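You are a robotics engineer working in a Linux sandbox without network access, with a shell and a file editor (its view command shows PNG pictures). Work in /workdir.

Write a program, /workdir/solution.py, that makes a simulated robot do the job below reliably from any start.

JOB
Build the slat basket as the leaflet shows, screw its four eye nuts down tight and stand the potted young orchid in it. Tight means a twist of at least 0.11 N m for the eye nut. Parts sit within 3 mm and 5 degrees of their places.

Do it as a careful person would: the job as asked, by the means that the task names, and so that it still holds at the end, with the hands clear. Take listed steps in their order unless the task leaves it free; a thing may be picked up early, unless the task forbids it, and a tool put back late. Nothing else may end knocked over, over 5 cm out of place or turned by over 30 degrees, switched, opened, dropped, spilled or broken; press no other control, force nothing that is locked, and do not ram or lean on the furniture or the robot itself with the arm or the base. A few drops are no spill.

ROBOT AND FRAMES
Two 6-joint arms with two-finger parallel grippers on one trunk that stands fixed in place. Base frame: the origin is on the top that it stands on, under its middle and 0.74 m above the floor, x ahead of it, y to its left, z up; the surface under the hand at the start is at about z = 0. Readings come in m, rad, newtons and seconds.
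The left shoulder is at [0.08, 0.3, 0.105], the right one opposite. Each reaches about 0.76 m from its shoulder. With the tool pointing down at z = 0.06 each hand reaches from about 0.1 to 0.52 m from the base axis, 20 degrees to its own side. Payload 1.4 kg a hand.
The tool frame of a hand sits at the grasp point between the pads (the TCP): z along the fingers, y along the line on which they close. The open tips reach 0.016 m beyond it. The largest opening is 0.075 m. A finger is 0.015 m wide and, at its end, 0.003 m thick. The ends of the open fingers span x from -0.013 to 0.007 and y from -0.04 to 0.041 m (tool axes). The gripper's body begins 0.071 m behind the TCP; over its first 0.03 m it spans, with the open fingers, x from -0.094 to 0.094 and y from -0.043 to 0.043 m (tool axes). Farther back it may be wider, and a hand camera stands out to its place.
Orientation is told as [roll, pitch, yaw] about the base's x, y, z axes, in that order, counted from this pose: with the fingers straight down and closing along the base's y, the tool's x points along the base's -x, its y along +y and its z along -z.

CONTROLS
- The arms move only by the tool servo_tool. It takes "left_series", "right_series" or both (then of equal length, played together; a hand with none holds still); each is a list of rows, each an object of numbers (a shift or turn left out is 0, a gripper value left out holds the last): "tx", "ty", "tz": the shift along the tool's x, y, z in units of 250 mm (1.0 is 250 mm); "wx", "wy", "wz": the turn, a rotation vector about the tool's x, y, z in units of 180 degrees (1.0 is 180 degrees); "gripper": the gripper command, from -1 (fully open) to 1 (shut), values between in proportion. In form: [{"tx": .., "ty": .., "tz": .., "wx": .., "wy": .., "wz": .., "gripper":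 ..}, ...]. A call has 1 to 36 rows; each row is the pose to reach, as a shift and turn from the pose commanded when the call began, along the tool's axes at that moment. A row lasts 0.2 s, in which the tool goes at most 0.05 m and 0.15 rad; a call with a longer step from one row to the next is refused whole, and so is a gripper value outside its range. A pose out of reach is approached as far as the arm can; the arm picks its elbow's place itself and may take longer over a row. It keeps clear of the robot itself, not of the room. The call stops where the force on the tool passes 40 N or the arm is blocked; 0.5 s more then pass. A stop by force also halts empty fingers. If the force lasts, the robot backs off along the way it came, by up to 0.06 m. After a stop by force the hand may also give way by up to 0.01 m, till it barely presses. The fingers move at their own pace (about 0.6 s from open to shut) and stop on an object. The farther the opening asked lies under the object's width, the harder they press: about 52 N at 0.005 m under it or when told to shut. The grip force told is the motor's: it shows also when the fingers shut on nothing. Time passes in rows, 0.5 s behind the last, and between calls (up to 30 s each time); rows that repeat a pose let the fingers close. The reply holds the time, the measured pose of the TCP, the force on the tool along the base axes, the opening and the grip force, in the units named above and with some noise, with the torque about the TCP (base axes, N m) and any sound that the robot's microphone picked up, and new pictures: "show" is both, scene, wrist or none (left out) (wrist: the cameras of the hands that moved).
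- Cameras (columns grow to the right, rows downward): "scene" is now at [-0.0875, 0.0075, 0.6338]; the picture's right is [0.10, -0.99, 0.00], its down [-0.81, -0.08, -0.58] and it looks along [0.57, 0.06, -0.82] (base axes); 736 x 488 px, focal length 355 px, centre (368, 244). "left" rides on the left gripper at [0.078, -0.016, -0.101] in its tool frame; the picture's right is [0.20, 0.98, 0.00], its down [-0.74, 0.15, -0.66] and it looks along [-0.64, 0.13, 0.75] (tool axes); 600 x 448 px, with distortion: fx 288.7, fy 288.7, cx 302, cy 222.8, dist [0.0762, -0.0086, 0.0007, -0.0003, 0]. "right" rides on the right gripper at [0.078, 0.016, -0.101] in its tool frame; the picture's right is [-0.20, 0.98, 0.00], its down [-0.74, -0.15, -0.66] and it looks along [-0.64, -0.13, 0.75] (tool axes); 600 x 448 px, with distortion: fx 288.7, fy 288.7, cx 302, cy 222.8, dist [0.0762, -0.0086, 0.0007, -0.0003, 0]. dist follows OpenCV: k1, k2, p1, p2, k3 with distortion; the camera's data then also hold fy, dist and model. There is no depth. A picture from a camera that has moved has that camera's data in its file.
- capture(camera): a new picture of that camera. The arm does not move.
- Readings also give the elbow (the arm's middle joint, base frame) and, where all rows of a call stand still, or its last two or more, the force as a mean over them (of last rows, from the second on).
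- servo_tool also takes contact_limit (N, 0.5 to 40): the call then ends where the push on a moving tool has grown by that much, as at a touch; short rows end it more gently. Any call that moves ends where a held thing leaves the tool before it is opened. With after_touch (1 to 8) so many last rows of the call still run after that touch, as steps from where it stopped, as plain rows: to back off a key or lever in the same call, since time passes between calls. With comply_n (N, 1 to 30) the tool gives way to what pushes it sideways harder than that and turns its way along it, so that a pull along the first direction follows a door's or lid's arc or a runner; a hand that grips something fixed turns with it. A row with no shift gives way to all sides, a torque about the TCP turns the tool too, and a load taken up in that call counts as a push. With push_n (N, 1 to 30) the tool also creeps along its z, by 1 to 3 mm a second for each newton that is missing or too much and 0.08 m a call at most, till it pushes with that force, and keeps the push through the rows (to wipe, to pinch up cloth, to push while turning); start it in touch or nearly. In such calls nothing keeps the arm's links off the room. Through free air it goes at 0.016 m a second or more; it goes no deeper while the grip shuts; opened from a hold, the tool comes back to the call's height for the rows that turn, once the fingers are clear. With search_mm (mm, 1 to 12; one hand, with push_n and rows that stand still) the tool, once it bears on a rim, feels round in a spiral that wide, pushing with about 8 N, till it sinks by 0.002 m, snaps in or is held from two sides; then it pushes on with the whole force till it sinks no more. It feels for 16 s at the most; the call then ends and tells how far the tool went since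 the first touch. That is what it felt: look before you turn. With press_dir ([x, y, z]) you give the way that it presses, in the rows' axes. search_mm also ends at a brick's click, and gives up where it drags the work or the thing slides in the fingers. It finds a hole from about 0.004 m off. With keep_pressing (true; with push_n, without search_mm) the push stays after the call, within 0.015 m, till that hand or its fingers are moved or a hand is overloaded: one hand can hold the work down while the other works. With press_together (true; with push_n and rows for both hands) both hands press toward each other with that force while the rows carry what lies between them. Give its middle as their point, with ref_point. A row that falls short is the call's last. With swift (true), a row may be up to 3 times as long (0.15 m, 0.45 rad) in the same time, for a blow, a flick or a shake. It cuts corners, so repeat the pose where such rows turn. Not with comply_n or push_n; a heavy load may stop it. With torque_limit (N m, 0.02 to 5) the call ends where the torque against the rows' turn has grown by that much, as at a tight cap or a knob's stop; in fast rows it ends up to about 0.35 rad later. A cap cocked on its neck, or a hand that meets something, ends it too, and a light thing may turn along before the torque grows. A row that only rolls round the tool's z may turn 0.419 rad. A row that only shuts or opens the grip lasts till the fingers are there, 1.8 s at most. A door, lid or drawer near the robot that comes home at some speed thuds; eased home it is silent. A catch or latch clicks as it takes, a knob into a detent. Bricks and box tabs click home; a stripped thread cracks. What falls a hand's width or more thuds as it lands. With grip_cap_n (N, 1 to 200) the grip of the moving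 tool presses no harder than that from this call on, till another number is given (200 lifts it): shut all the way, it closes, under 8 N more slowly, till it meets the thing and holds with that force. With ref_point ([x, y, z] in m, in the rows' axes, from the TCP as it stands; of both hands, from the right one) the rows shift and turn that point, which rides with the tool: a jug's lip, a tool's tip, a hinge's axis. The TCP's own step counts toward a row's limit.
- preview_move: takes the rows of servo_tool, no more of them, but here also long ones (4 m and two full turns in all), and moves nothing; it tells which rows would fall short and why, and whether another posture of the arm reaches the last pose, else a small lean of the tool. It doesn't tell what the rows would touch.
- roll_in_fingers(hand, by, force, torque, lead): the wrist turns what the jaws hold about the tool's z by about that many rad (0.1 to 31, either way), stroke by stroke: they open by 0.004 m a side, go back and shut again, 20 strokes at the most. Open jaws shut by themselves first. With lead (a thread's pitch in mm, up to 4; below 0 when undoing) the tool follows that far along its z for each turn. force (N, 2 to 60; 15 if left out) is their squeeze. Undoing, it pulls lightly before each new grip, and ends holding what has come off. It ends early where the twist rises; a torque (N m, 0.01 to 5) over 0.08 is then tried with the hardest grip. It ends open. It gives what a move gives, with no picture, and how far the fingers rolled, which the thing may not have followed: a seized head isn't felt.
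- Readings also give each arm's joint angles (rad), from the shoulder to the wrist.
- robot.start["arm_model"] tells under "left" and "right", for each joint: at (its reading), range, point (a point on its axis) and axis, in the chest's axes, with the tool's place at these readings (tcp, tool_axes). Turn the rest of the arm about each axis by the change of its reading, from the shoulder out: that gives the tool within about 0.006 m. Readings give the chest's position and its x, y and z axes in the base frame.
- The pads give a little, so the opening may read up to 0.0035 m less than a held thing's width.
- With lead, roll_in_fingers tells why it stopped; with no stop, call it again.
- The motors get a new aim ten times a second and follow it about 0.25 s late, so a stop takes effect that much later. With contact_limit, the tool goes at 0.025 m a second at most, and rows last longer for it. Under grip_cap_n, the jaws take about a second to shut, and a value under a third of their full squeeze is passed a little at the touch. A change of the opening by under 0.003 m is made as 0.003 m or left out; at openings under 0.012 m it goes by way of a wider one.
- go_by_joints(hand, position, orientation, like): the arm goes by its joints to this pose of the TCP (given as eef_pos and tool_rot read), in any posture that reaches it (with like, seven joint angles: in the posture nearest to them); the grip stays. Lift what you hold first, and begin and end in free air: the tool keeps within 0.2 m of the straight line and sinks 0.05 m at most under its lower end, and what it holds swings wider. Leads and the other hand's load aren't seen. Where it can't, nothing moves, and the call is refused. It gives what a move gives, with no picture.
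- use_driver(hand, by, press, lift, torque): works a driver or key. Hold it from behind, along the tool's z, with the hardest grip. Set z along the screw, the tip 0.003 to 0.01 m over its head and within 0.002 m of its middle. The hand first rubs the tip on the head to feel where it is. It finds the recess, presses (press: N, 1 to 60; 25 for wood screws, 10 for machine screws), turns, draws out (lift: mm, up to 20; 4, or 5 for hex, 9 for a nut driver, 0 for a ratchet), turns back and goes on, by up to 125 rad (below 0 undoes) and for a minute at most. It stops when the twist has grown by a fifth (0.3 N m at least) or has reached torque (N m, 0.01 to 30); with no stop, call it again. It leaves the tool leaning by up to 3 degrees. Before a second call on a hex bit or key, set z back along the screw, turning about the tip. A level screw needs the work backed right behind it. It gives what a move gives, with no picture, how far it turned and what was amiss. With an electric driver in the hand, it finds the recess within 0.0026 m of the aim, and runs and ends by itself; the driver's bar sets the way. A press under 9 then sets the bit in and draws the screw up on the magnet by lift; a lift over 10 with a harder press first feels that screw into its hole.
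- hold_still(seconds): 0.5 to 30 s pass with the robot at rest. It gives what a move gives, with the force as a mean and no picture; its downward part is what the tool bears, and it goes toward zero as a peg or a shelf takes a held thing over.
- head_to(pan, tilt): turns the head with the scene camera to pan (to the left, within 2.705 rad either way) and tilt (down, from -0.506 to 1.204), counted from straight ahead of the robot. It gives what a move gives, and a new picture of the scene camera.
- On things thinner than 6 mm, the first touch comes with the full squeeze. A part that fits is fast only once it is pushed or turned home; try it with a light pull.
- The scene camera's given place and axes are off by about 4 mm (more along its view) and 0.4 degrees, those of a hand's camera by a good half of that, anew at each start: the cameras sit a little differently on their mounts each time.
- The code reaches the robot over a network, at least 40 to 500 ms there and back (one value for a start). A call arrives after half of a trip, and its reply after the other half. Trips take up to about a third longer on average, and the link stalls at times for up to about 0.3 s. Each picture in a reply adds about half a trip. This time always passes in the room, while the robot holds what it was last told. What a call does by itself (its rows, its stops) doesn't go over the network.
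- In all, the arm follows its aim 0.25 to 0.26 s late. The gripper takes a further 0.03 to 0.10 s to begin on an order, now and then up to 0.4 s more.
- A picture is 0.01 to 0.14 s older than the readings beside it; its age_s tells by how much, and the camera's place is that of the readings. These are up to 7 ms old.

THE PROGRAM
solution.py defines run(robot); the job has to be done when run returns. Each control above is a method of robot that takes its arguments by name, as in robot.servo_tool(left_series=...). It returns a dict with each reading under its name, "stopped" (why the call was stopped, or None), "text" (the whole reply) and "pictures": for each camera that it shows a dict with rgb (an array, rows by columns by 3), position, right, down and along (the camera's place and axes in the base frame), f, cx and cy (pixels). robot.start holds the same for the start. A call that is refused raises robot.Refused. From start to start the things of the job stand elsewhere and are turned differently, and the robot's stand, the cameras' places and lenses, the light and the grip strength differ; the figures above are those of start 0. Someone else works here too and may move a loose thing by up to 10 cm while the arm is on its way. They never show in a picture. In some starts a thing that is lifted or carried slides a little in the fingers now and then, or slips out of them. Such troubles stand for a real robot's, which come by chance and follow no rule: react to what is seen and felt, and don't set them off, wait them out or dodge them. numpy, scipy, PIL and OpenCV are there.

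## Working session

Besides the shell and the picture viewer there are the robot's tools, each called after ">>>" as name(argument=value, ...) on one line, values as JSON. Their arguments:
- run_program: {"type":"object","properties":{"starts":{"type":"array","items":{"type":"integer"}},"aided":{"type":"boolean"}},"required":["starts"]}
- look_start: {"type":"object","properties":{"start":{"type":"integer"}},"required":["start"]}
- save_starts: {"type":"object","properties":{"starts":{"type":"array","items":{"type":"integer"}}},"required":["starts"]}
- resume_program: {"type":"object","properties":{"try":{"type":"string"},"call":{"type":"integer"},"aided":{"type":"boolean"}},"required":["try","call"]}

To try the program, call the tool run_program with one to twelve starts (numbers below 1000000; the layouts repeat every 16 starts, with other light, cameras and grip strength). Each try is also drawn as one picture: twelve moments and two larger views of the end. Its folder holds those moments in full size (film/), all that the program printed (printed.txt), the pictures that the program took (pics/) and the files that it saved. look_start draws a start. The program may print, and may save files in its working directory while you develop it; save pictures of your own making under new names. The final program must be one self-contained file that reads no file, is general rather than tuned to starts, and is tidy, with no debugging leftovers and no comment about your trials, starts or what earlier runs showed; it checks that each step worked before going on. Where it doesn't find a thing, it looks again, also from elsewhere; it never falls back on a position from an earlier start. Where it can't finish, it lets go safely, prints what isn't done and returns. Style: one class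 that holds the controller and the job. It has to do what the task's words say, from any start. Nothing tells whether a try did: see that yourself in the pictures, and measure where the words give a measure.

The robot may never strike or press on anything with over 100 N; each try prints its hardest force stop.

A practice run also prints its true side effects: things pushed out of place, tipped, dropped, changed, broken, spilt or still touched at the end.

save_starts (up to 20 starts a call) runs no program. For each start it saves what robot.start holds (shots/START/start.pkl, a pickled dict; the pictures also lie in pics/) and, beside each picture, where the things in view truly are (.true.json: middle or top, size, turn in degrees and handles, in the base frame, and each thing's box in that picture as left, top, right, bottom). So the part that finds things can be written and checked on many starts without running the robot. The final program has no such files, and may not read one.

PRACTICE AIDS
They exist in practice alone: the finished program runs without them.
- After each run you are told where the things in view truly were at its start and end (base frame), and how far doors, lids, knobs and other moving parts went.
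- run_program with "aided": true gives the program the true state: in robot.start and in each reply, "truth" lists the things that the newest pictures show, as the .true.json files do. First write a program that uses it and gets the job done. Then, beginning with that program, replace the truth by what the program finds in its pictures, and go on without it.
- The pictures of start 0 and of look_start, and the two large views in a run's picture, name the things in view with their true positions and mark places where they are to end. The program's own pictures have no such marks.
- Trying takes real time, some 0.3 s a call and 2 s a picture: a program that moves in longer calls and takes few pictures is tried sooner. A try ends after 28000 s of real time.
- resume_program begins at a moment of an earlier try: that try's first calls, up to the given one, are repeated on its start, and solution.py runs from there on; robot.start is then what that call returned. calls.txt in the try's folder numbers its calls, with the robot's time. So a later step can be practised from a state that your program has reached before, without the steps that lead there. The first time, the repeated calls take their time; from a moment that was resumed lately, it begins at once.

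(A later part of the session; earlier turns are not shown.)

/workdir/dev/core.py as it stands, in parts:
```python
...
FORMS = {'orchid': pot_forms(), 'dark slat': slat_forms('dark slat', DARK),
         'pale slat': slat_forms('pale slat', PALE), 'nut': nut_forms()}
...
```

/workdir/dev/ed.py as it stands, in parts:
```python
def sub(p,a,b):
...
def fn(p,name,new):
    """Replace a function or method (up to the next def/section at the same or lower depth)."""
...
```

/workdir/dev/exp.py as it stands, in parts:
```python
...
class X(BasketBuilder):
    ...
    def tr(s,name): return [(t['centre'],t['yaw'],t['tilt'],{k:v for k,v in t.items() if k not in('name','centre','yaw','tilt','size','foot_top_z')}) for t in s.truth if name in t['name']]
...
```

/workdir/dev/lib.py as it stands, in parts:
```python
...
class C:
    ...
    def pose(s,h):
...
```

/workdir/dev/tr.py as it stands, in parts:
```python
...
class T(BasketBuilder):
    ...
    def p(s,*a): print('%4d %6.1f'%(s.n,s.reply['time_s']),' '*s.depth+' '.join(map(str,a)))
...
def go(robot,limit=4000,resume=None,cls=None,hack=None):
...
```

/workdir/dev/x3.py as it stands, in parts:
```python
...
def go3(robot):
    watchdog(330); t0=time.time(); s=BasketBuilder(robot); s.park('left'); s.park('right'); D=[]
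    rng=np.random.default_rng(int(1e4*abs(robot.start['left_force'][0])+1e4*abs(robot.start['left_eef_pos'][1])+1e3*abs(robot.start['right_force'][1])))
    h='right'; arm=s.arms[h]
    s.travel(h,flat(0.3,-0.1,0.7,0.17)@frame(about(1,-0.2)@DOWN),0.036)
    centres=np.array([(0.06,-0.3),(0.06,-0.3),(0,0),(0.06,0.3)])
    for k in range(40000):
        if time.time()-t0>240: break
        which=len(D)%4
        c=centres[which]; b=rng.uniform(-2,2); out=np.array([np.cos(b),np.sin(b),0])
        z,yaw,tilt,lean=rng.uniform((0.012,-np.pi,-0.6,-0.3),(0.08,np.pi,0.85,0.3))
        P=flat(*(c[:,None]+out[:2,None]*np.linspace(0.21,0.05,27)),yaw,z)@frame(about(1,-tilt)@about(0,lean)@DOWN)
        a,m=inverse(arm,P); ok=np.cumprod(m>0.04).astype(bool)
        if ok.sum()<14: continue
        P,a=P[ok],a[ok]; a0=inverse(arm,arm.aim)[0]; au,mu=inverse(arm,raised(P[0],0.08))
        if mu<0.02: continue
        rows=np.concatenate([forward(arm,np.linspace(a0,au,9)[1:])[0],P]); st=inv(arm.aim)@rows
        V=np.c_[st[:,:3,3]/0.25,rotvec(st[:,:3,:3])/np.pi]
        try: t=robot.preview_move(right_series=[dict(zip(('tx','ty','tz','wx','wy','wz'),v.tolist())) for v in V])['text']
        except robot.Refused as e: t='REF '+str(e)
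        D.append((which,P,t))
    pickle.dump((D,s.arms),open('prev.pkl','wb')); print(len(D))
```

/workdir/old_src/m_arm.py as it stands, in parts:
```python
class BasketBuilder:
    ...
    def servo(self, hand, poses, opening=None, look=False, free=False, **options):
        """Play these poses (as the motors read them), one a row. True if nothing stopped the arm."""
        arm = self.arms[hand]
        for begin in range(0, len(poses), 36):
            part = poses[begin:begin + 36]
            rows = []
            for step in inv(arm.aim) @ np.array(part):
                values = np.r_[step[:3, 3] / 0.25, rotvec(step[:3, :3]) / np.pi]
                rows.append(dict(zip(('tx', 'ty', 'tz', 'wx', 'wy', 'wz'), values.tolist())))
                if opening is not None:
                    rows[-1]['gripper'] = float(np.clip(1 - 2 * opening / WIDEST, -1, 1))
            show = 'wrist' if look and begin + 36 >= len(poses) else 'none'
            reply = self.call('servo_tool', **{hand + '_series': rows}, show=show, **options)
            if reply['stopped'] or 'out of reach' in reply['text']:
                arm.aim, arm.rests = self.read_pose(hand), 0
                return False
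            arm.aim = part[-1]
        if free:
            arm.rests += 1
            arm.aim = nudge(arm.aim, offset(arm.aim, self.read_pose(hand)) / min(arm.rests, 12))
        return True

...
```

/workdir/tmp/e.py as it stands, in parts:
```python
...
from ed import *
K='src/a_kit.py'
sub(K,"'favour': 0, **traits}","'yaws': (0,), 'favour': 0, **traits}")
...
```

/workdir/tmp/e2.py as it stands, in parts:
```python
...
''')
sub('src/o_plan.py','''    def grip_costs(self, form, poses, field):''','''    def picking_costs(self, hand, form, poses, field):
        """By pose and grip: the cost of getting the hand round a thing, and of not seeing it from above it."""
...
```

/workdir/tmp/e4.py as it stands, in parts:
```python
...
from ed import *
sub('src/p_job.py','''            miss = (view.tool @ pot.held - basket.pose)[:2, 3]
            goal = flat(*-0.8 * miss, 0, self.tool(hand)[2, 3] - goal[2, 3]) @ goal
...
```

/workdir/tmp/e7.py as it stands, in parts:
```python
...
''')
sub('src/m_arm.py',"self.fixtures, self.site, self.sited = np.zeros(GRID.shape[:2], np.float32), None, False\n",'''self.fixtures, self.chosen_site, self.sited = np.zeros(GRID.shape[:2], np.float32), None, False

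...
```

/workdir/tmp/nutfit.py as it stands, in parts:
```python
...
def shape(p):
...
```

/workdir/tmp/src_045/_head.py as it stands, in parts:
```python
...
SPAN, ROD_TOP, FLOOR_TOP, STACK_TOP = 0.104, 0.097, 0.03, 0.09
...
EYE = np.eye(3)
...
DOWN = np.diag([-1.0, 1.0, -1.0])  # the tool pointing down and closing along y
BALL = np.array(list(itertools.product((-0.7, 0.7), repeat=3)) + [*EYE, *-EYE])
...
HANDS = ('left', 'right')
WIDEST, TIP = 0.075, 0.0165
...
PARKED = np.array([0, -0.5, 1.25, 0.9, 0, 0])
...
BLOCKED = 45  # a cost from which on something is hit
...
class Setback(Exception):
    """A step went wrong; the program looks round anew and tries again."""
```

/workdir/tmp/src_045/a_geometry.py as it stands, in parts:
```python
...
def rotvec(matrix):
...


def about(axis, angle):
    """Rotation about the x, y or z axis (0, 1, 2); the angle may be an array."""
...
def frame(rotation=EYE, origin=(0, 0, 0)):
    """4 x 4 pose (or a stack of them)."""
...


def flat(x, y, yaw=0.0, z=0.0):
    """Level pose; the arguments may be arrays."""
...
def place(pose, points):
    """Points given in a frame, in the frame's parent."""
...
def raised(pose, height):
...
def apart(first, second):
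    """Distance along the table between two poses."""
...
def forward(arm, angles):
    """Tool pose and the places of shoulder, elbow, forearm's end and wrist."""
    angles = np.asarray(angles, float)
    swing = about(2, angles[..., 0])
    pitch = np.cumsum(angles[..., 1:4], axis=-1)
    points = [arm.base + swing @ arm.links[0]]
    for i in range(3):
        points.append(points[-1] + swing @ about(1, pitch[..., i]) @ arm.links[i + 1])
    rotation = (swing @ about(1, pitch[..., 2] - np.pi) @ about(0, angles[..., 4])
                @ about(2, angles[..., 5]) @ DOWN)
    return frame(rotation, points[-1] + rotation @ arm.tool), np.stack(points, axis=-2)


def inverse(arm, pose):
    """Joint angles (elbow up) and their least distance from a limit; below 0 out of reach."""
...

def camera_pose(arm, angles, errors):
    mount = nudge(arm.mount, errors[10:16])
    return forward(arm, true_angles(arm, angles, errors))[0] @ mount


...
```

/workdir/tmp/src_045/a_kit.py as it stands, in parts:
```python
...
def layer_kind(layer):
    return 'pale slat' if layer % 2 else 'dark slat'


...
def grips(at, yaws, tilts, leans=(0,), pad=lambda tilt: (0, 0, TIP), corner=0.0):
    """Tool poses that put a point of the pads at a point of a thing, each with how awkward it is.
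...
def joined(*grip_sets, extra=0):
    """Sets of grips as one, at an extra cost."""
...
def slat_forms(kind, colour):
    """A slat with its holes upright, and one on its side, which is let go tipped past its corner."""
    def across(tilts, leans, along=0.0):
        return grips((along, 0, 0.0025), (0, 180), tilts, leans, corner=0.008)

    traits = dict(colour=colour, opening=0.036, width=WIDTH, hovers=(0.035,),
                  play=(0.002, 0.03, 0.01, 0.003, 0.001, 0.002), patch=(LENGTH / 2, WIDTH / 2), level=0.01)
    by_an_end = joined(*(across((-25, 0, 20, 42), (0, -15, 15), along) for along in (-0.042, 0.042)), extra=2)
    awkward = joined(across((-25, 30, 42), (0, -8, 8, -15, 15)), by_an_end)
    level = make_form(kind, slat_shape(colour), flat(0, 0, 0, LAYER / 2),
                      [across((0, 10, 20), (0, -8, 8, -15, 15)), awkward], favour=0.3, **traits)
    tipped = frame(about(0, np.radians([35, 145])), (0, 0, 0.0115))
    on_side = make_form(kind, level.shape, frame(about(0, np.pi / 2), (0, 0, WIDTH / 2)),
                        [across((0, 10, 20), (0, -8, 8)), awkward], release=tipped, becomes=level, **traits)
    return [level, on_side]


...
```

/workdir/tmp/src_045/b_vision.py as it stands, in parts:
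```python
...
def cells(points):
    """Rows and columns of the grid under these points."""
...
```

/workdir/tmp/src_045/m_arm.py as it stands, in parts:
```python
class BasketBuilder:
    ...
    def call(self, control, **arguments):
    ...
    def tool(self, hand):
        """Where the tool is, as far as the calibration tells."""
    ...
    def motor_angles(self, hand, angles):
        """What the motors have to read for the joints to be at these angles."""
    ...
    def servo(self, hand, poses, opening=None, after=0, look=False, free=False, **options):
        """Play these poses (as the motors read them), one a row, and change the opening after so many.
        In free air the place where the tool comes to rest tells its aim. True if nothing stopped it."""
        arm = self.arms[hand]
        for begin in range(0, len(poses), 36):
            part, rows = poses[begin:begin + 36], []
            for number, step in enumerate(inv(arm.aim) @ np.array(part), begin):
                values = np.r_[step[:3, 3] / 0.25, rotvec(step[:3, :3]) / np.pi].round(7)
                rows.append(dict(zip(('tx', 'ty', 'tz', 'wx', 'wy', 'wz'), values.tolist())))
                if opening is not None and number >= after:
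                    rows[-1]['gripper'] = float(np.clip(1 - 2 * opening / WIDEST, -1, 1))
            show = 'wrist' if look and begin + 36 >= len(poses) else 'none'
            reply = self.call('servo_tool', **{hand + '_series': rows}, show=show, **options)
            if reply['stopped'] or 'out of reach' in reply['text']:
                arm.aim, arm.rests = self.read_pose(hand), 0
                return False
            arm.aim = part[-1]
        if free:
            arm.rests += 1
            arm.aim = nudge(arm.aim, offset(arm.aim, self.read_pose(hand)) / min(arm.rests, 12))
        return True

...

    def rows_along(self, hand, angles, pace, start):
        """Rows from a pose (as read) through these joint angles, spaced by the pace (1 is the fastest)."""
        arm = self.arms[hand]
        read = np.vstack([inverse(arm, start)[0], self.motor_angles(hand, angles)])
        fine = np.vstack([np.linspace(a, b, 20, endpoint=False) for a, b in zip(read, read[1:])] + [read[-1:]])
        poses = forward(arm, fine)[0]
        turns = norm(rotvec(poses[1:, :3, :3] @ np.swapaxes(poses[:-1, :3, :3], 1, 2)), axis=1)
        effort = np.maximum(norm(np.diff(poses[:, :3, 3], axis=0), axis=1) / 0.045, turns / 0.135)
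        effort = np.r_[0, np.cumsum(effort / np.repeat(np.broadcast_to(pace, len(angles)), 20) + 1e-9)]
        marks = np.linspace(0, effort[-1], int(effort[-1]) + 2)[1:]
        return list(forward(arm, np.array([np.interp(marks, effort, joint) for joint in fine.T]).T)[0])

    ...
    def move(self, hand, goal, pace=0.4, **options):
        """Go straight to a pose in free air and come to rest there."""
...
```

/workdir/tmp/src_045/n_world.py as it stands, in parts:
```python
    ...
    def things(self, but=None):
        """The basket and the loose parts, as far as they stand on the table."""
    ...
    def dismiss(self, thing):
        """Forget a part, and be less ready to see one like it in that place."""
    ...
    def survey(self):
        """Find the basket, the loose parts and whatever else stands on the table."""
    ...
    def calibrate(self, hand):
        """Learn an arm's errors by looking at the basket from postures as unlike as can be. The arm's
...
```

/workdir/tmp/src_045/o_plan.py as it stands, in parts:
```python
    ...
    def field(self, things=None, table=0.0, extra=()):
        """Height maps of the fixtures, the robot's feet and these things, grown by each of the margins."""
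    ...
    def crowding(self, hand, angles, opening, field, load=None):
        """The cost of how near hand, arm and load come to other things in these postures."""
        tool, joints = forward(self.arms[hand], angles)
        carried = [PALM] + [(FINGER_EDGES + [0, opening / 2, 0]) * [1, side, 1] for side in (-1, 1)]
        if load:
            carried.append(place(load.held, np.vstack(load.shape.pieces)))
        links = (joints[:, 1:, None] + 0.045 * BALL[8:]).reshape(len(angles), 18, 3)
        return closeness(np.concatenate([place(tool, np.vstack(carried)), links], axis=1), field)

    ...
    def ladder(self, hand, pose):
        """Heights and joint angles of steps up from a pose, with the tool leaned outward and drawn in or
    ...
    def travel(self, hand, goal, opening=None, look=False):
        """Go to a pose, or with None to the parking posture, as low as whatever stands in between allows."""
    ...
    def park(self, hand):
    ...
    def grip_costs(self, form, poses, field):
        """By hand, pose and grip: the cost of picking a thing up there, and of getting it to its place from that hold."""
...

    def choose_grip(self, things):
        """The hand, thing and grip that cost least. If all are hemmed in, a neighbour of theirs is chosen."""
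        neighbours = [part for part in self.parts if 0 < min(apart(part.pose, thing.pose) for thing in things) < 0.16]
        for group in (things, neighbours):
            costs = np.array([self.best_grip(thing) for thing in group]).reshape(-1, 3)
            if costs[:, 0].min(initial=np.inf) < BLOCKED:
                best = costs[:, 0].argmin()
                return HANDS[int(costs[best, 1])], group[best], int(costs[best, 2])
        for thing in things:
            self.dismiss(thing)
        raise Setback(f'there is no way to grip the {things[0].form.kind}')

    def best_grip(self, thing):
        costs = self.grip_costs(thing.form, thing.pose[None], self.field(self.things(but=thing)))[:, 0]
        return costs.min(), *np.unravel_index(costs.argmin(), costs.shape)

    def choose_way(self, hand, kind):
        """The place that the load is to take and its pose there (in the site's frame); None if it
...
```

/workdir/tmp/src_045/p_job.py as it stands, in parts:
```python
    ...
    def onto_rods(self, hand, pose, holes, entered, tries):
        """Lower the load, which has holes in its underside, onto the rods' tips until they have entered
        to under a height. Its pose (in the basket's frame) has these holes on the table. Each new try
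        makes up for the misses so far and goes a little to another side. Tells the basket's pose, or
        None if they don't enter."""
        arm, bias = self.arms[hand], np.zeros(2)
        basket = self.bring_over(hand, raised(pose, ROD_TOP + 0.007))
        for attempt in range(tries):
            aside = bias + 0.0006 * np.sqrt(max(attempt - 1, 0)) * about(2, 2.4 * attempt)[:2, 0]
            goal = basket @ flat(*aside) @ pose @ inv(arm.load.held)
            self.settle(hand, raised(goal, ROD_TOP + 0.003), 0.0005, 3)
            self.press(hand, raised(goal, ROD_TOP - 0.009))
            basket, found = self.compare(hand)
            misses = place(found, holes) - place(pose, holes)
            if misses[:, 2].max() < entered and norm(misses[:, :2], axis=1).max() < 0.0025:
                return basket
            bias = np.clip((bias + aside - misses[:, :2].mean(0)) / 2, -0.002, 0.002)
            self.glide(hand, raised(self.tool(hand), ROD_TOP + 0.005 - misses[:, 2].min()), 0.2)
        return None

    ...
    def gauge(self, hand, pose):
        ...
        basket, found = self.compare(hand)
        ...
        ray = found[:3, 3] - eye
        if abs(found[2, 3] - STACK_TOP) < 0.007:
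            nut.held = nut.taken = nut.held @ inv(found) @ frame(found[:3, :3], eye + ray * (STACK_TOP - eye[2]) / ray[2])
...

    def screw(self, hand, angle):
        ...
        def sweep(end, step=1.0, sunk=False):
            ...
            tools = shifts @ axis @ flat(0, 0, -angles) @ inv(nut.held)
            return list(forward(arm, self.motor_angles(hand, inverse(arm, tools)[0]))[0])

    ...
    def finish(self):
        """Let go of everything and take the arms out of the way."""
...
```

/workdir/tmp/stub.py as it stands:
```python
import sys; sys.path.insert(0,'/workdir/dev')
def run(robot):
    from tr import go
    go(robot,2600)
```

```bash
cd /workdir; cat tmp/mock.py | cut -c1-260
```

```text
import sys; sys.path.insert(0,'/workdir/tmp')
from det import *
from dbg import load
import core
class R:
    class Refused(Exception): pass
class M(BasketBuilder):
    t=0; calls=0; pics=0; verbose=False
    def __init__(s,n):
        d=sorted(glob.glob('/workdir/runs/0[23]?_start%d'%(n+16)))[0]; r=Fake(d,n+16); r.Refused=R.Refused
        s.cmd={}; s.w={h:0.075 for h in HANDS}; s.pic=load([f for f in sorted(glob.glob(d+'/pics/*_scene.png')) if '/000' not in f][0]); s.logs=[]; s.worst=0
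        super().__init__(r); s.cmd={h:s.arms[h].aim for h in HANDS}; s.n=n
    def read_pose(s,h): return s.cmd[h] if h in s.cmd else super().read_pose(h)
    def opening(s,h): return s.arms[h].load.form.width if s.arms[h].load else s.w[h]
    def call(s,control,**kw):
        s.calls+=1; s.pics+=kw.get('show')=='wrist'
        if control=='head_to': return {'pictures':{'scene':s.pic}}
        for h in HANDS:
            if h+'_series' in kw:
                last=np.eye(4); rows=kw[h+'_series']; assert len(rows)<=36
                for r in rows:
                    T=frame(turn(np.pi*np.array([r['wx'],r['wy'],r['wz']])),0.25*np.array([r['tx'],r['ty'],r['tz']])); e=offset(last,T); last=T
                    k=3 if kw.get('swift') else 1
                    assert norm(e[3:])<=0.05*k and norm(e[:3])<=(0.419 if 'push_n' in kw else 0.15*k),(e,kw.keys())
                    m=inverse(s.arms[h],s.cmd[h]@T)[1]
                    if m<0.0: s.logs.append('LIMIT%.2f'%m)
                    if 'gripper' in r: s.w[h]=(1-r['gripper'])*0.0375
                s.cmd[h]=s.cmd[h]@T; s.t+=0.2*len(rows)+0.8
        tight='push_n' in kw and 'torque_limit' not in kw
        s.strokes=getattr(s,'strokes',0)+('torque_limit' in kw)
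        s.reply={'stopped':'x' if 'torque_limit' in kw and s.strokes%13==0 else None,'text':'','left_wrist_torque':[0,0,0.3*tight],'right_wrist_torque':[0,0,0.3*tight]}; return s.reply
    def look(s,h): return SimpleNamespace(hand=h,tool=s.tool(h))
    def sight(s,v,thing,*a): return SimpleNamespace(pose=thing.pose,edges=1,colour=1)
    def sight_load(s,v): return True
    def learn_errors(s,v,f): s.arms[v.hand].sightings.append(0)
    def search(s,view):
        for t in truth(s.n):
            k=next((k for k in COUNTS if k in t["name"]),None)
            if k and s.missing(k) and all(norm(p.pose[:2,3]-t["centre"][:2])>0.035 for p in s.parts): f=FORMS[k][int(k=='nut')]; s.parts.append(SimpleNamespace(form=f,shape=f.shape,pose=flat(*t["centre"][:2],np.radians(t["yaw"]))@f.rest)); s.logs.append("found
    def survey(s):
        f='/workdir/tmp/surv%d.pkl'%s.n
        if s.basket.pose is not None: raise RuntimeError('second survey '+' '.join(s.logs))
        if os.path.exists(f):
            for h in HANDS: s.park(h)
            s.basket.pose,P,s.fixtures=pickle.load(open(f,'rb')); s.parts=[SimpleNamespace(form=FORMS[k][i],shape=FORMS[k][i].shape,pose=p) for k,i,p in P]
        else:
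            super().survey(); pickle.dump((s.basket.pose,[(p.form.kind,[f is p.form for f in FORMS[p.form.kind]].index(True),p.pose) for p in s.parts],s.fixtures),open(f,'wb'))
        for k in COUNTS:
            if s.missing(k): s.logs.append('missing '+k)
    def arrive(s,h,rows,**kw):
        if 'after' in kw and s.basket.pose is not None:
            a=inverse(s.arms[h],np.array(rows))[0]; c=s.crowding(h,a,s.opening(h),s.field(),s.arms[h].load)
            if c[2:].max(initial=0)>6: s.logs.append('CROWD%.0f@%d/%d'%(c[2:].max(),c[2:].argmax()+2,len(c))); s.verbose and print(h,[(tuple((r[:3,3]*1000).round().astype(int).tolist()),int(k)) for r,k in zip(rows,c)],[(p.form.kind,(p.pose[:2,3]*1000).round())
        super().arrive(h,rows,**kw)
    def choose_grip(s,things):
        h,t,g=super().choose_grip(things); c=s.grip_costs(t.form,t.pose[None],s.field(s.things(but=t)))[HANDS.index(h),0,g]
        if s.arms[h].calibrated: s.logs.append('%s:%s%s%.1f'%(h[0].upper(),t.form.kind[0],'~' if t.form.becomes else '',c)+('' if t.form.fit[g] else '*'))
        return h,t,g
    def put_down(s,h):
        p=s.arms[h].load; super().put_down(h); s.logs.append('v(%.2f,%.2f)'%tuple(p.pose[:2,3]))
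    def choose_site(s):
        t0=time.time(); S=super().choose_site(); s.logs.append('site(%.2f,%.2f,%.0f;%.1fs)'%(*S[:2,3],np.degrees(yaw_of(S)),time.time()-t0)); return S
    def onto_rods(s,h,pose,holes,entered,tries): return super().onto_rods(h,pose,holes,0.09,tries)
    def turned_over(s,v,t): return False
    def screw(s,h,a): s.arms[h].load=None; s.w[h]=0.038
    def stand_orchid(s,*a):
        old=core.locate; core.locate=lambda v,sh,g,*a:SimpleNamespace(pose=g)
        try: super().stand_orchid(*a)
        finally: core.locate=old
if __name__=='__main__':
  for n in map(int,sys.argv[1:]):
    t0=time.time(); s=M(n)
    try: s.build()
    except RuntimeError as e: print('FAIL')
    print(n,'cpu %.0f sim %.0f calls %d pics %d'%(time.time()-t0,s.t,s.calls,s.pics),' '.join(s.logs))
```

```bash
cd /workdir; python3 - <<'E'
import sys; sys.path.insert(0,'dev')
from ed import *
sub('src/a_geometry.py','''    """Tool pose and the places of shoulder, elbow, forearm's end and wrist."""''','''    """Tool pose and the places of shoulder, elbow, forearm's end, wrist and the motor that stands out from it."""''')
sub('src/a_geometry.py','''    rotation = (swing @ about(1, pitch[..., 2] - np.pi) @ about(0, angles[..., 4])
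                @ about(2, angles[..., 5]) @ DOWN)
    return frame(rotation, points[-1] + rotation @ arm.tool), np.stack(points, axis=-2)
''','''    wrist = swing @ about(1, pitch[..., 2] - np.pi)
    rotation = wrist @ about(0, angles[..., 4]) @ about(2, angles[..., 5]) @ DOWN
    motor = points[-1] + 0.055 * wrist[..., :, 0]
    return frame(rotation, points[-1] + rotation @ arm.tool), np.stack([*points, motor], axis=-2)
''')
sub('src/a_geometry.py','''def camera_pose(arm, angles, errors):''','''def as_rows(start, poses):
    """The rows of a call that lead from a pose through these."""
    steps = inv(start) @ np.array(poses)
    values = np.c_[steps[:, :3, 3] / 0.25, rotvec(steps[:, :3, :3]) / np.pi].round(7)
    return [dict(zip(('tx', 'ty', 'tz', 'wx', 'wy', 'wz'), row)) for row in values.tolist()]


def camera_pose(arm, angles, errors):''')
sub('src/m_arm.py','''            part, rows = poses[begin:begin + 36], []
            for number, step in enumerate(inv(arm.aim) @ np.array(part), begin):
                values = np.r_[step[:3, 3] / 0.25, rotvec(step[:3, :3]) / np.pi].round(7)
                rows.append(dict(zip(('tx', 'ty', 'tz', 'wx', 'wy', 'wz'), values.tolist())))
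                if opening is not None and number >= after:
                    rows[-1]['gripper'] = float(np.clip(1 - 2 * opening / WIDEST, -1, 1))
''','''            part = poses[begin:begin + 36]
            rows = as_rows(arm.aim, part)
            if opening is not None:
                for row in rows[max(after - begin, 0):]:
                    row['gripper'] = float(np.clip(1 - 2 * opening / WIDEST, -1, 1))
''')
sub('src/m_arm.py','''    def rows_along(self, hand, angles, pace, start):''','''    def motor_poses(self, hand, angles):
        """The tool's poses as the motors read them when the joints are at these angles."""
        return list(forward(self.arms[hand], self.motor_angles(hand, angles))[0])

    def rows_along(self, hand, angles, pace, start):''')
sub('src/p_job.py','''            return list(forward(arm, self.motor_angles(hand, inverse(arm, tools)[0]))[0])''','''            return self.motor_poses(hand, inverse(arm, tools)[0])''')
sub('src/o_plan.py','''        links = (joints[:, 1:, None] + 0.045 * BALL[8:]).reshape(len(angles), 18, 3)''','''        links = (joints[:, 1:, None] + 0.04 * BALL).reshape(len(angles), 4 * len(BALL), 3)''')
fn('src/o_plan.py','choose_grip','''
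    def choose_grip(self, things):
        """The hand, thing and grip that cost least, of those that the robot's own body leaves room for.
        If all are hemmed in, a neighbour of theirs is chosen."""
        neighbours = [part for part in self.parts if 0 < min(apart(part.pose, thing.pose) for thing in things) < 0.16]
        for group in (things, neighbours):
            costs = [self.grip_costs(thing.form, thing.pose[None], self.field(self.things(but=thing)))[:, 0] for thing in group]
            options = sorted((cost + extra, spare, number, side, grip) for number, table in enumerate(costs)
                             for (side, grip), cost in np.ndenumerate(table) if cost < BLOCKED
                             for extra, spare in ((0, 0.012), (10, 0.003)))
            for _, spare, number, side, grip in options[:120]:
                if self.clears_body(HANDS[side], group[number].pose @ group[number].form.grips[grip], spare):
                    return HANDS[side], group[number], grip
        for thing in things:
            self.dismiss(thing)
        raise Setback(f'there is no way to grip the {things[0].form.kind}')
''')
fn('src/o_plan.py','best_grip','''
    def clears_body(self, hand, pose, spare):
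        """Ask the robot whether a hand can come down to a pose, and go this far to all sides of it,
        without meeting its body."""
        arm = self.arms[hand]
        self.park(HANDS[hand == HANDS[0]])
        down = self.ladder(hand, pose)[1][4::-1]
        around = inverse(arm, frame(EYE, spare * about(2, np.arange(6) * np.pi / 3)[:, :, 0]) @ pose)[0]
        angles = np.vstack([np.linspace(self.angles(hand), PARKED, 6)[1:], np.linspace(PARKED, down[0], 8)[1:-1], down, around])
        reply = self.call('preview_move', **{hand + '_series': as_rows(arm.aim, self.motor_poses(hand, angles))})
        return "robot's body" not in reply['text']
''')
sub('src/a_kit.py','''    by_an_end = joined(*(across((-25, 0, 20, 42), (0, -15, 15), along) for along in (-0.042, 0.042)), extra=2)
    awkward = joined(across((-25, 30, 42), (0, -8, 8, -15, 15)), by_an_end)
''','''    by_an_end = [joined(across((-25, 0, 20, 42), (0, -15, 15), side * along), extra=extra)
                 for along, extra in ((0.042, 2), (0.057, 4)) for side in (-1, 1)]
    awkward = joined(across((-25, 30, 42), (0, -8, 8, -15, 15)), *by_an_end)
''')
sub('src/p_job.py','''        if abs(found[2, 3] - STACK_TOP) < 0.007:''','''        if abs(found[2, 3] - STACK_TOP) < 0.011:''')
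sub('src/p_job.py','''raised(self.tool(hand), ROD_TOP + 0.005 - misses[:, 2].min()), 0.2)''','''raised(self.tool(hand), max(ROD_TOP + 0.005 - misses[:, 2].min(), 0.006)), 0.2)''')
sub('tmp/mock.py','''        if control=='head_to':''','''        if control=='preview_move': return {'text':''}
        if control=='head_to':''')
sub('dev/tr.py','''        if h:
''','''        if control=='preview_move':
            if 'every row' not in r['text']: s.p('preview',h,r['text'][:60],r['text'][r['text'].find('(row'):][:90])
        elif h:
''')
E
python3 dev/build.py; grep -n "joints" src/*.py | head -20; bash tmp/mk.sh
```

```text
src/_head.py:49:# and the play of its joints from one pose to the next.
src/a_geometry.py:142:    """Where the joints are when the motors read these angles: zero errors and sag under weight."""
src/m_arm.py:45:        """What the motors have to read for the joints to be at these angles."""
src/m_arm.py:128:        """The tool's poses as the motors read them when the joints are at these angles."""
src/n_world.py:30:                tool, joints = forward(arm, self.angles(hand))
src/n_world.py:31:                for ends in zip(joints, joints[1:]):
src/o_plan.py:19:        tool, joints = forward(self.arms[hand], angles)
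src/o_plan.py:23:        links = (joints[:, 1:, None] + 0.04 * BALL).reshape(len(angles), 4 * len(BALL), 3)
src/o_plan.py:29:        of reach, or within the angle that the joints are to have to spare."""
0 cpu 41 sim 555 calls 281 pics 104 site(0.23,0.12,0;10.8s) R:p8.0*v L:n~14.0*v L:n~14.9*v
1 cpu 22 sim 505 calls 262 pics 98 site(0.20,0.09,105;9.2s) L:n~11.5v L:n~16.3*v
2 cpu 37 sim 577 calls 290 pics 107 site(0.22,-0.09,75;7.6s)
3 cpu 25 sim 534 calls 266 pics 101 site(0.22,-0.09,75;8.0s) L:n6.5v
4 cpu 29 sim 558 calls 283 pics 104 site(0.23,0.00,90;7.6s) L:n~14.9*v
5 cpu 41 sim 552 calls 282 pics 104 site(0.20,-0.09,60;7.5s) R:p9.0*v
6 cpu 51 sim 606 calls 297 pics 107 site(0.25,0.12,0;13.7s) R:p6.3v R:p7.4*v R:n~9.1v R:n~15.1*v
7 cpu 57 sim 619 calls 313 pics 113 site(0.28,0.12,135;10.2s) R:p6.2v R:p6.3*v
8 cpu 29 sim 560 calls 278 pics 104 site(0.22,-0.06,60;9.8s) L:n~9.4v
9 cpu 50 sim 641 calls 321 pics 116 site(0.23,-0.12,75;7.7s) L:d6.9v L:d7.0v
10 cpu 26 sim 547 calls 280 pics 104 site(0.22,-0.09,60;9.0s) L:n~14.3*v R:n~16.2*v
11 cpu 43 sim 546 calls 283 pics 104 site(0.25,-0.03,105;6.7s) L:d9.2*v R:n~14.1*v
12 cpu 30 sim 599 calls 292 pics 107 site(0.22,0.06,120;7.7s)
13 cpu 56 sim 571 calls 293 pics 107 site(0.22,-0.03,90;16.3s) L:d7.0*v L:n~10.5v
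14 cpu 54 sim 613 calls 299 pics 110 site(0.22,0.06,120;9.7s) R:n~14.6*v
15 cpu 40 sim 556 calls 270 pics 101 site(0.25,-0.03,105;11.2s) L:n~17.8*v
```

```bash
cd /workdir; python3 - <<'E'
import sys; sys.path.insert(0,'dev')
from ed import *
sub('src/o_plan.py','''        links = (joints[:, 1:, None] + 0.04 * BALL).reshape(len(angles), 4 * len(BALL), 3)''','''        links = (joints[:, 1:, None] + 0.045 * BALL[BALL[:, 2] < 0]).reshape(len(angles), 20, 3)''')
E
python3 dev/build.py; cat >> dev/x3.py <<'E'
class H(T):
    def build(s):
        rng=np.random.default_rng(int(1e4*abs(s.robot.start['left_force'][0])+1e4*abs(s.robot.start['left_eef_pos'][1]))); t0=time.time()
        s.survey(); s.chosen_site=flat(0.25,0,0)
        for h in HANDS: s.calibrate(h)
        cases=[('pale slat',0,0.115,-0.239,85),('nut',1,0.098,0.17,-157),('pale slat',0,0.115,0.239,95),('nut',1,0.185,0.12,-133)]
        for k in range(40):
            kind=['nut','pale slat'][k%2]; sd=rng.choice([-1,1]); b=rng.uniform(-1.6,1.0)*sd; r=rng.uniform(0.09,0.15)
            cases.append((kind,int(kind=='nut'),0.06+r*np.cos(b),0.3*sd+r*np.sin(b),rng.uniform(0,360)))
        for kind,f,x,y,yaw in cases:
            if time.time()-t0>420: break
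            form=FORMS[kind][f]; part=SimpleNamespace(form=form,shape=form.shape,pose=flat(x,y,np.radians(yaw))@form.rest)
            pts=place(part.pose,np.vstack(form.shape.pieces))
            if (s.field()[0][cells(pts)]>0.02).any(): continue
            n=s.n; keep=list(s.parts); s.parts=keep+[part]
            try:
                h,t,g=s.choose_grip([part]); m=s.n-n
                if t is not part: s.notes+=('%s (%.3f,%.3f,%.0f) neighbour, previews %d'%(kind,x,y,yaw,m),); continue
                c=s.grip_costs(form,part.pose[None],s.field(s.things(but=part)))[HANDS.index(h),0,g]; goal=part.pose@form.grips[g]
                s.notes+=('%d %s (%.3f,%.3f,%.0f) %s g%d c%.0f previews %d'%(s.n,kind,x,y,yaw,h[0],g,c,m),)
                s.travel(h,raised(goal,form.hovers[0]),form.opening); s.move(h,raised(goal,0.013)); s.move(h,raised(goal,0.006))
            except Setback as e: s.notes+=('   %s (%.3f,%.3f,%.0f) %s'%(kind,x,y,yaw,e),)
            finally: s.parts=keep; s.dismissed=[]
        s.finish(); open('notes.txt','w').write('\n'.join(s.notes)); s.notes=()
E
cat > solution.py <<'E'
import sys; sys.path.insert(0,'/workdir/dev')
def run(robot):
    from x3 import go,H
    go(robot,560,cls=H)
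E
```

```text
(no output)
```

>>> run_program(starts=[4,13], aided=true)

```text
start 4: the program ran to its end; ended at 369 s after 239 calls; force stops 0; side effects: none; picture: runs/047_start4/film.png
truly, at the start (base frame, m): slat basket floor middle [0.385, 0.14, 0.049], turned -80.0 degrees; dark slat middle [0.334, 0.369, 0.008], turned -86.0 degrees; dark slat middle [0.375, 0.247, 0.008], turned 175.0 degrees; pale slat middle [0.209, 0.03, 0.008], turned 128.0 degrees; pale slat middle [0.111, -0.115, 0.008], turned 139.0 degrees; dark slat middle [0.456, 0.383, 0.008], turned -86.0 degrees; dark slat middle [0.503, 0.334, 0.008], turned 100.0 degrees; pale slat middle [0.443, -0.227, 0.008], turned 113.0 degrees; pale slat middle [0.449, 0.006, 0.008], turned -24.0 degrees; potted young orchid middle [0.328, -0.227, 0.06], turned -163.0 degrees; eye nut middle [0.225, 0.135, 0.006], turned -138.0 degrees; eye nut middle [0.147, 0.135, 0.006], turned -66.0 degrees; eye nut middle [0.192, 0.217, 0.006], turned -152.0 degrees; blue mister middle [0.401, 0.562, 0.042], turned -90.0 degrees; slat basket leaflet middle [0.644, 0.15, 0.133], turned -90.0 degrees; blue mister middle [0.453, 0.562, 0.042], turned -90.0 degrees
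truly, at the end (base frame, m): slat basket floor middle [0.385, 0.14, 0.049], turned -80.0 degrees; dark slat middle [0.334, 0.369, 0.008], turned -86.0 degrees; dark slat middle [0.375, 0.247, 0.008], turned 175.0 degrees; pale slat middle [0.209, 0.03, 0.008], turned 128.0 degrees; pale slat middle [0.111, -0.115, 0.008], turned 139.0 degrees; dark slat middle [0.456, 0.383, 0.008], turned -86.0 degrees; dark slat middle [0.503, 0.334, 0.008], turned 100.0 degrees; pale slat middle [0.443, -0.227, 0.008], turned 113.0 degrees; pale slat middle [0.449, 0.006, 0.008], turned -24.0 degrees; potted young orchid middle [0.328, -0.227, 0.06], turned -163.0 degrees; eye nut middle [0.225, 0.135, 0.006], turned -138.0 degrees; eye nut middle [0.244, 0.463, 0.006], turned -159.0 degrees; eye nut middle [0.147, 0.135, 0.006], turned -66.0 degrees; eye nut middle [0.192, 0.217, 0.006], turned -152.0 degrees
calls 239 sim 369 real 426 left {'orchid': 1, 'dark slat': 4, 'pale slat': 4, 'nut': 4}

start 13: the program ran to its end; ended at 312 s after 168 calls; force stops 0; side effects: none; picture: runs/047_start13/film.png
truly, at the start (base frame, m): slat basket floor middle [0.424, 0.04, 0.049], turned -148.0 degrees; dark slat middle [0.172, 0.07, 0.008], turned 167.0 degrees; dark slat middle [0.151, 0.208, 0.008], turned 118.0 degrees; pale slat middle [0.366, -0.09, 0.008], turned -7.0 degrees; pale slat middle [0.211, -0.061, 0.008], turned -39.0 degrees; dark slat middle [0.486, 0.233, 0.008], turned -114.0 degrees; dark slat middle [0.385, 0.233, 0.008], turned 94.0 degrees; pale slat middle [0.409, -0.233, 0.008], turned 68.0 degrees; pale slat middle [0.552, -0.259, 0.008], turned 170.0 degrees; potted young orchid middle [0.155, -0.215, 0.06], turned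 84.0 degrees; eye nut middle [0.317, 0.303, 0.006], turned -37.0 degrees; eye nut middle [0.189, 0.347, 0.006], turned -15.0 degrees; eye nut middle [0.306, -0.21, 0.006], turned 109.0 degrees; eye nut middle [0.334, 0.182, 0.006], turned 158.0 degrees; blue mister middle [0.401, 0.462, 0.042], turned -90.0 degrees; blue mister middle [0.453, 0.462, 0.042], turned -90.0 degrees
truly, at the end (base frame, m): slat basket floor middle [0.424, 0.04, 0.049], turned -148.0 degrees; dark slat middle [0.172, 0.07, 0.008], turned 167.0 degrees; dark slat middle [0.151, 0.208, 0.008], turned 118.0 degrees; pale slat middle [0.366, -0.09, 0.008], turned -7.0 degrees; pale slat middle [0.211, -0.061, 0.008], turned -39.0 degrees; dark slat middle [0.486, 0.233, 0.008], turned -114.0 degrees; dark slat middle [0.385, 0.233, 0.008], turned 94.0 degrees; pale slat middle [0.409, -0.233, 0.008], turned 68.0 degrees; pale slat middle [0.552, -0.259, 0.008], turned 170.0 degrees; potted young orchid middle [0.155, -0.215, 0.06], turned 84.0 degrees; eye nut middle [0.317, 0.303, 0.006], turned -37.0 degrees; eye nut middle [0.189, 0.347, 0.006], turned -15.0 degrees; eye nut middle [0.306, -0.21, 0.006], turned 109.0 degrees; eye nut middle [0.334, 0.182, 0.006], turned 158.0 degrees
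calls 168 sim 312 real 356 left {'orchid': 1, 'dark slat': 4, 'pale slat': 4, 'nut': 4}
```

```bash
cd /workdir; cp tmp/stub.py solution.py; for s in 4 13; do cat runs/047_start$s/notes.txt; echo; grep -E "leant|on the robot|out of reach" runs/047_start$s/out.txt | cut -c1-200; done; grep preview runs/047_start*/out.txt | sed -E 's/.*\(row [0-9]+: //; s/short by.*//' | sort | uniq -c
```

```text
17 nut (0.098,0.170,-157) l g18 c22 previews 3
22 nut (0.185,0.120,-133) r g21 c15 previews 2
26 nut (0.157,-0.379,249) r g18 c15 previews 1
32 nut (0.105,0.180,355) r g23 c27 previews 3
39 pale slat (0.082,-0.163,271) l g41 c16 previews 4
nut (0.121,0.380,246) neighbour, previews 5
57 pale slat (0.099,-0.207,329) r g88 c13 previews 10
nut (0.074,-0.189,279) neighbour, previews 3
76 nut (0.131,-0.215,181) l g17 c35 previews 13
86 pale slat (0.153,-0.288,100) r g34 c11 previews 7
nut (0.132,0.244,166) neighbour, previews 4
94 pale slat (0.170,-0.296,284) r g3 c4 previews 1
nut (0.084,-0.192,311) neighbour, previews 6
104 pale slat (0.183,0.281,219) l g19 c4 previews 1
110 nut (0.152,-0.281,266) r g12 c23 previews 3
115 pale slat (0.144,0.235,58) l g14 c5 previews 2
120 nut (0.146,-0.365,331) r g12 c17 previews 2
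125 pale slat (0.125,0.180,239) l g8 c4 previews 2
129 nut (0.058,-0.152,157) l g0 c12 previews 1
155 nut (0.069,-0.165,81) l g5 c35 previews 23
   nut (0.069,-0.165,81) the arm was stopped on its way
168 pale slat (0.096,-0.205,110) r g137 c19 previews 12
173 nut (0.135,0.377,163) l g1 c8 previews 2
178 pale slat (0.174,-0.220,149) r g28 c3 previews 2
182 nut (0.194,-0.256,173) r g1 c8 previews 1
189 nut (0.119,-0.170,268) l g28 c28 previews 4
193 pale slat (0.168,0.359,71) l g4 c3 previews 1
199 nut (0.163,0.306,238) l g13 c19 previews 3
216 pale slat (0.057,0.185,12) l g134 c12 previews 14
221 nut (0.200,0.256,53) r g17 c30 previews 2
224 choose_grip: there is no way to grip the pale slat
   pale slat (0.137,-0.405,166) there is no way to grip the pale slat
226 nut (0.181,0.334,133) l g1 c15 previews 2
230 pale slat (0.176,0.272,248) l g19 c4 previews 1
233 choose_grip: there is no way to grip the nut
   nut (0.144,-0.408,78) there is no way to grip the nut
235 pale slat (0.184,-0.359,186) r g45 c7 previews 2
 156  248.4 . L 26  (87.1,-165.8,76.2 y-8 t14) F [0.3, -0.7, 0.2] Tz 0.02 w 0.045 ["left hand out of reach, approached as far as the arm can: row 26 (row 26: the arm would meet the robot's body; short
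16 nut (0.098,0.170,-157) l g3 c21 previews 2
21 nut (0.185,0.120,-133) r g33 c15 previews 2
27 nut (0.151,-0.323,90) r g30 c15 previews 3
32 pale slat (0.203,0.271,285) l g3 c2 previews 2
nut (0.076,0.198,14) neighbour, previews 1
37 nut (0.172,0.335,306) l g18 c22 previews 1
41 pale slat (0.110,0.184,270) l g31 c8 previews 1
45 nut (0.175,0.252,126) l g1 c8 previews 1
49 pale slat (0.119,0.388,6) l g3 c5 previews 1
54 nut (0.077,-0.163,7) r g12 c15 previews 2
58 pale slat (0.101,-0.158,83) r g30 c7 previews 1
63 nut (0.137,0.222,351) l g24 c31 previews 2
67 nut (0.073,0.158,4) l g25 c15 previews 1
71 pale slat (0.182,0.312,132) l g23 c4 previews 1
77 nut (0.156,-0.291,101) r g30 c16 previews 3
82 pale slat (0.125,0.208,91) l g76 c10 previews 2
87 nut (0.154,-0.330,20) r g1 c8 previews 2
92 pale slat (0.200,0.271,159) l g46 c7 previews 2
98 nut (0.141,-0.349,204) r g2 c21 previews 3
102 nut (0.152,-0.378,4) r g32 c19 previews 1
   nut (0.152,-0.378,4) the arm was stopped on its way
118 pale slat (0.117,0.210,5) l g133 c18 previews 15
123 nut (0.189,-0.267,261) r g12 c15 previews 2
128 pale slat (0.141,0.218,26) l g84 c10 previews 2
133 nut (0.202,-0.256,288) r g12 c15 previews 2
nut (0.154,-0.299,337) neighbour, previews 6
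160 pale slat (0.103,0.180,187) l g19 c4 previews 18
164 pale slat (0.110,0.188,142) l g19 c11 previews 1
 103  244.8 . R 23  (138.4,-346.9,55.9 y114 t31) F [-0.4, 0.1, 0.0] Tz -0.02 w 0.0449 ['the right forearm leant on something, up to 13 N', 'stopped in row 3 (right hand): the arm was blocked; the comm
      3 joint 4 at its end (1 is at the shoulder); 
      1 the arm would meet the other arm; 
    128 the arm would meet the robot's body; 
```

```bash
cd /workdir; export W=190; for a in "72 192 194" "73 203 205" "73 212 214" "73 307 309" "74 242 244" "77 287 289" "77 391 393" "77 479 481" "78 413 415" "80 413 415" "83 270 272" "83 278 280"; do set -- $a; echo "== $a"; tmp/lg 045_start$1 $2 $3 all | grep -v -e parts -e find_basket -e '> ' -e 'sight_load' | sed -E 's/\["stopped.*/STOP/; s/ +/ /g' | head -7; done
```

```text
== 72 192 194
 192 505.2 . L 26 (345.7,201.1,57.4 y96 t52) F [-0.1, 0.5, 0.7] Tz 0.01 w 0.025 
 193 507.2 . L 2 (345.9,201.2,43.8 y95 t52) F [-0.4, 0.8, 0.5] Tz -0.01 w 0.0 ['stopped in row 2 (left hand): the held thing left the tool; the commanded pose is now the measured one']
 194 509.1 . L 3 (345.9,201.3,43.8 y95 t52) F [1.6, -0.7, 0.4] Tz 0.03 w 0.0454 
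 194 509.1 !! Setback the nut is not in the fingers
== 73 203 205
 203 487.0 . R 3 (361.7,-21.4,45.9 y165 t47) F [-0.9, 0.0, -0.4] Tz 0.0 w 0.0252 
 203 487.0 < take True cpu 3.3
 203 487.0 < choose_spot [nut (198.8,128.9,0.0 y90 t0) (198.8,128.9,2.5 y90 t17)] cpu 0.2
 204 490.1 . R 31 (327.3,-5.6,121.1 y-149 t45) F [-1.0, -2.3, -1.1] Tz -0.03 w 0.0 ['heard: thud', 'stopped in row 8 (right hand): the held thing left the tool; the commanded pose is no
 205 491.8 . R 3 (327.6,-5.8,121.3 y-149 t45) F [0.5, -0.3, -0.2] Tz -0.01 w 0.0448 
 205 491.8 !! Setback the nut is not in the fingers
== 73 212 214
 212 511.7 . R 3 (380.5,-65.1,46.1 y159 t15) F [0.1, 0.5, -0.6] Tz 0.01 w 0.0252 
 212 511.7 < take True cpu 2.8
 212 511.7 < choose_spot [nut (308.4,72.0,0.0 y-77 t0) (325.8,76.0,10.1 y-77 t77)] cpu 0.2
 213 514.3 . R 7 (324.4,46.1,69.6 y-175 t15) F [0.7, 0.0, -0.7] Tz -0.04 w 0.0 ['stopped in row 5 (right hand): the held thing left the tool; the commanded pose is now the measured one'
 214 516.1 . R 3 (324.0,46.5,69.7 y-175 t15) F [-0.6, 0.0, -0.3] Tz 0.02 w 0.0444 
 214 516.1 !! Setback the nut is not in the fingers
== 73 307 309
 307 759.6 . L 2 (184.2,218.9,25.1 y165 t30) F [0.1, 0.6, -0.5] Tz 0.0 w 0.0448 
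 308 761.1 . L 7 {'contact_limit': 3} (183.4,218.9,21.9 y165 t30) F [0.3, -1.1, -0.3] Tz -0.03 w 0.0448 STOP
 309 762.4 . L 6 {'contact_limit': 3} (182.8,219.1,21.9 y165 t30) F [0.7, 0.0, -0.6] Tz 0.01 w 0.0448 STOP
 309 762.4 < lower 0.0095 cpu 0.0
 309 762.4 !! Setback the fingers met something at the nut
== 74 242 244
 242 603.5 . R 1 (134.2,45.7,34.4 y-72 t17) F [0.5, 0.1, 1.2] Tz -0.01 w 0.0448 
 243 605.0 . R 7 {'contact_limit': 3} (135.6,46.5,30.0 y-73 t17) F [-0.8, 0.0, -0.2] Tz -0.01 w 0.0448 STOP
 244 606.2 . R 5 {'contact_limit': 3} (135.5,46.5,29.9 y-72 t17) F [0.3, 0.4, 0.4] Tz -0.03 w 0.0448 STOP
 244 606.2 < lower 0.0074 cpu 0.0
 244 606.2 !! Setback the fingers met something at the nut
== 77 287 289
 287 689.7 . R 1 (309.6,301.7,41.0 y-130 t48) F [-0.9, -2.6, -0.7] Tz 0.0 w 0.0449 
 288 691.0 . R 8 {'contact_limit': 3} (310.3,303.1,41.2 y-131 t49) F [-0.6, -3.3, -0.2] Tz 0.0 w 0.0449 STOP
 289 692.2 . R 8 {'contact_limit': 3} (310.3,302.9,41.8 y-131 t49) F [-0.4, -2.7, -0.2] Tz -0.02 w 0.0449 STOP
 289 692.2 < lower 0.0140 cpu 0.0
 289 692.2 !! Setback the fingers met something at the nut
== 77 391 393
 391 949.7 . R 3 (408.8,-153.5,62.0 y172 t0) F [0.5, 0.5, -0.7] Tz -0.01 w 0.0048 
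 391 949.7 < take True cpu 2.6
 391 949.7 < choose_way [2 (52.0,52.0,105.0 y60 t0)] cpu 0.0
 392 951.7 . R 25 (404.7,-149.6,142.4 y176 t1) F [-1.8, -0.7, -0.3] Tz 0.02 w 0.0 ['stopped in row 4 (right hand): the held thing left the tool; the commanded pose is now the measured on
 393 953.3 . R 3 (405.1,-150.1,142.6 y176 t1) F [0.4, -0.1, -0.2] Tz -0.05 w 0.03 
 393 953.3 !! Setback the nut is not in the fingers
== 77 479 481
 479 1189.2 . L 3 (251.7,229.6,44.7 y-111 t33) F [0.4, 0.1, -0.6] Tz 0.02 w 0.025 
 479 1189.2 < take True cpu 2.2
 479 1189.2 < choose_spot [nut (408.6,-17.0,0.0 y-0 t0) (408.6,-17.0,2.5 y-0 t17)] cpu 0.2
 480 1192.3 . L 24 (319.0,178.2,55.7 y-173 t33) F [0.6, 0.3, -1.1] Tz 0.0 w 0.0 ['stopped in row 10 (left hand): the held thing left the tool; the commanded pose is now the measured one'
 481 1194.1 . L 3 (319.1,178.5,55.6 y-173 t33) F [-0.2, 0.1, 0.5] Tz -0.02 w 0.0454 
 481 1194.1 !! Setback the nut is not in the fingers
== 78 413 415
 413 1085.7 . R 3 {'grip_cap_n': 200} (173.9,-68.7,18.2 y130 t30) F [0.3, 0.6, -0.3] Tz 0.01 w 0.025 
 414 1087.0 . R 3 (173.6,-68.7,47.4 y130 t30) F [-0.5, 0.9, -0.9] Tz 0.01 w 0.0 ['stopped in row 3 (right hand): the held thing left the tool; the commanded pose is now the measured one']
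 415 1088.8 . R 3 (173.8,-68.7,47.3 y130 t30) F [0.0, 0.3, -0.3] Tz -0.04 w 0.0445 
 415 1088.8 !! Setback the nut is not in the fingers
== 80 413 415
 413 1131.1 . L 3 {'grip_cap_n': 200} (221.5,-5.4,22.3 y9 t15) F [0.0, -0.5, -0.8] Tz 0.02 w 0.0245 
 414 1132.6 . L 3 (221.8,-4.5,49.0 y9 t15) F [0.4, 0.4, 0.1] Tz 0.01 w 0.0 ['stopped in row 3 (left hand): the held thing left the tool; the commanded pose is now the measured one']
 415 1134.4 . L 3 (221.5,-4.8,48.8 y9 t15) F [-0.2, 1.2, -0.2] Tz 0.0 w 0.0446 
 415 1134.4 !! Setback the nut is not in the fingers
== 83 270 272
 270 619.7 . L 7 {'contact_limit': 3} (248.9,-164.4,23.5 y175 t46) F [-1.2, -0.1, -0.9] Tz 0.0 w 0.0448 STOP
 270 619.7 < lower -0.0011 cpu 0.0
 271 621.5 . L 3 {'grip_cap_n': 200} (247.7,-165.0,23.1 y176 t46) F [-0.4, -0.2, 0.1] Tz -0.04 w 0.0 
 272 622.9 . L 3 (248.4,-164.7,22.8 y176 t46) F [0.0, -1.2, 1.2] Tz -0.01 w 0.0452 
 272 622.9 !! Setback the nut is not in the fingers
== 83 278 280
 278 640.5 . R 3 {'grip_cap_n': 200} (334.8,-156.8,9.7 y-100 t47) F [-0.5, -1.0, 0.1] Tz 0.01 w 0.0252 
 279 641.9 . R 3 (335.1,-157.1,41.1 y-100 t47) F [-0.1, 0.5, -0.3] Tz 0.01 w 0.0 ['stopped in row 3 (right hand): the held thing left the tool; the commanded pose is now the measured one
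 280 643.4 . R 3 (334.9,-157.2,40.9 y-100 t47) F [1.1, 0.0, 0.4] Tz 0.02 w 0.0452 
 280 643.4 !! Setback the nut is not in the fingers
```

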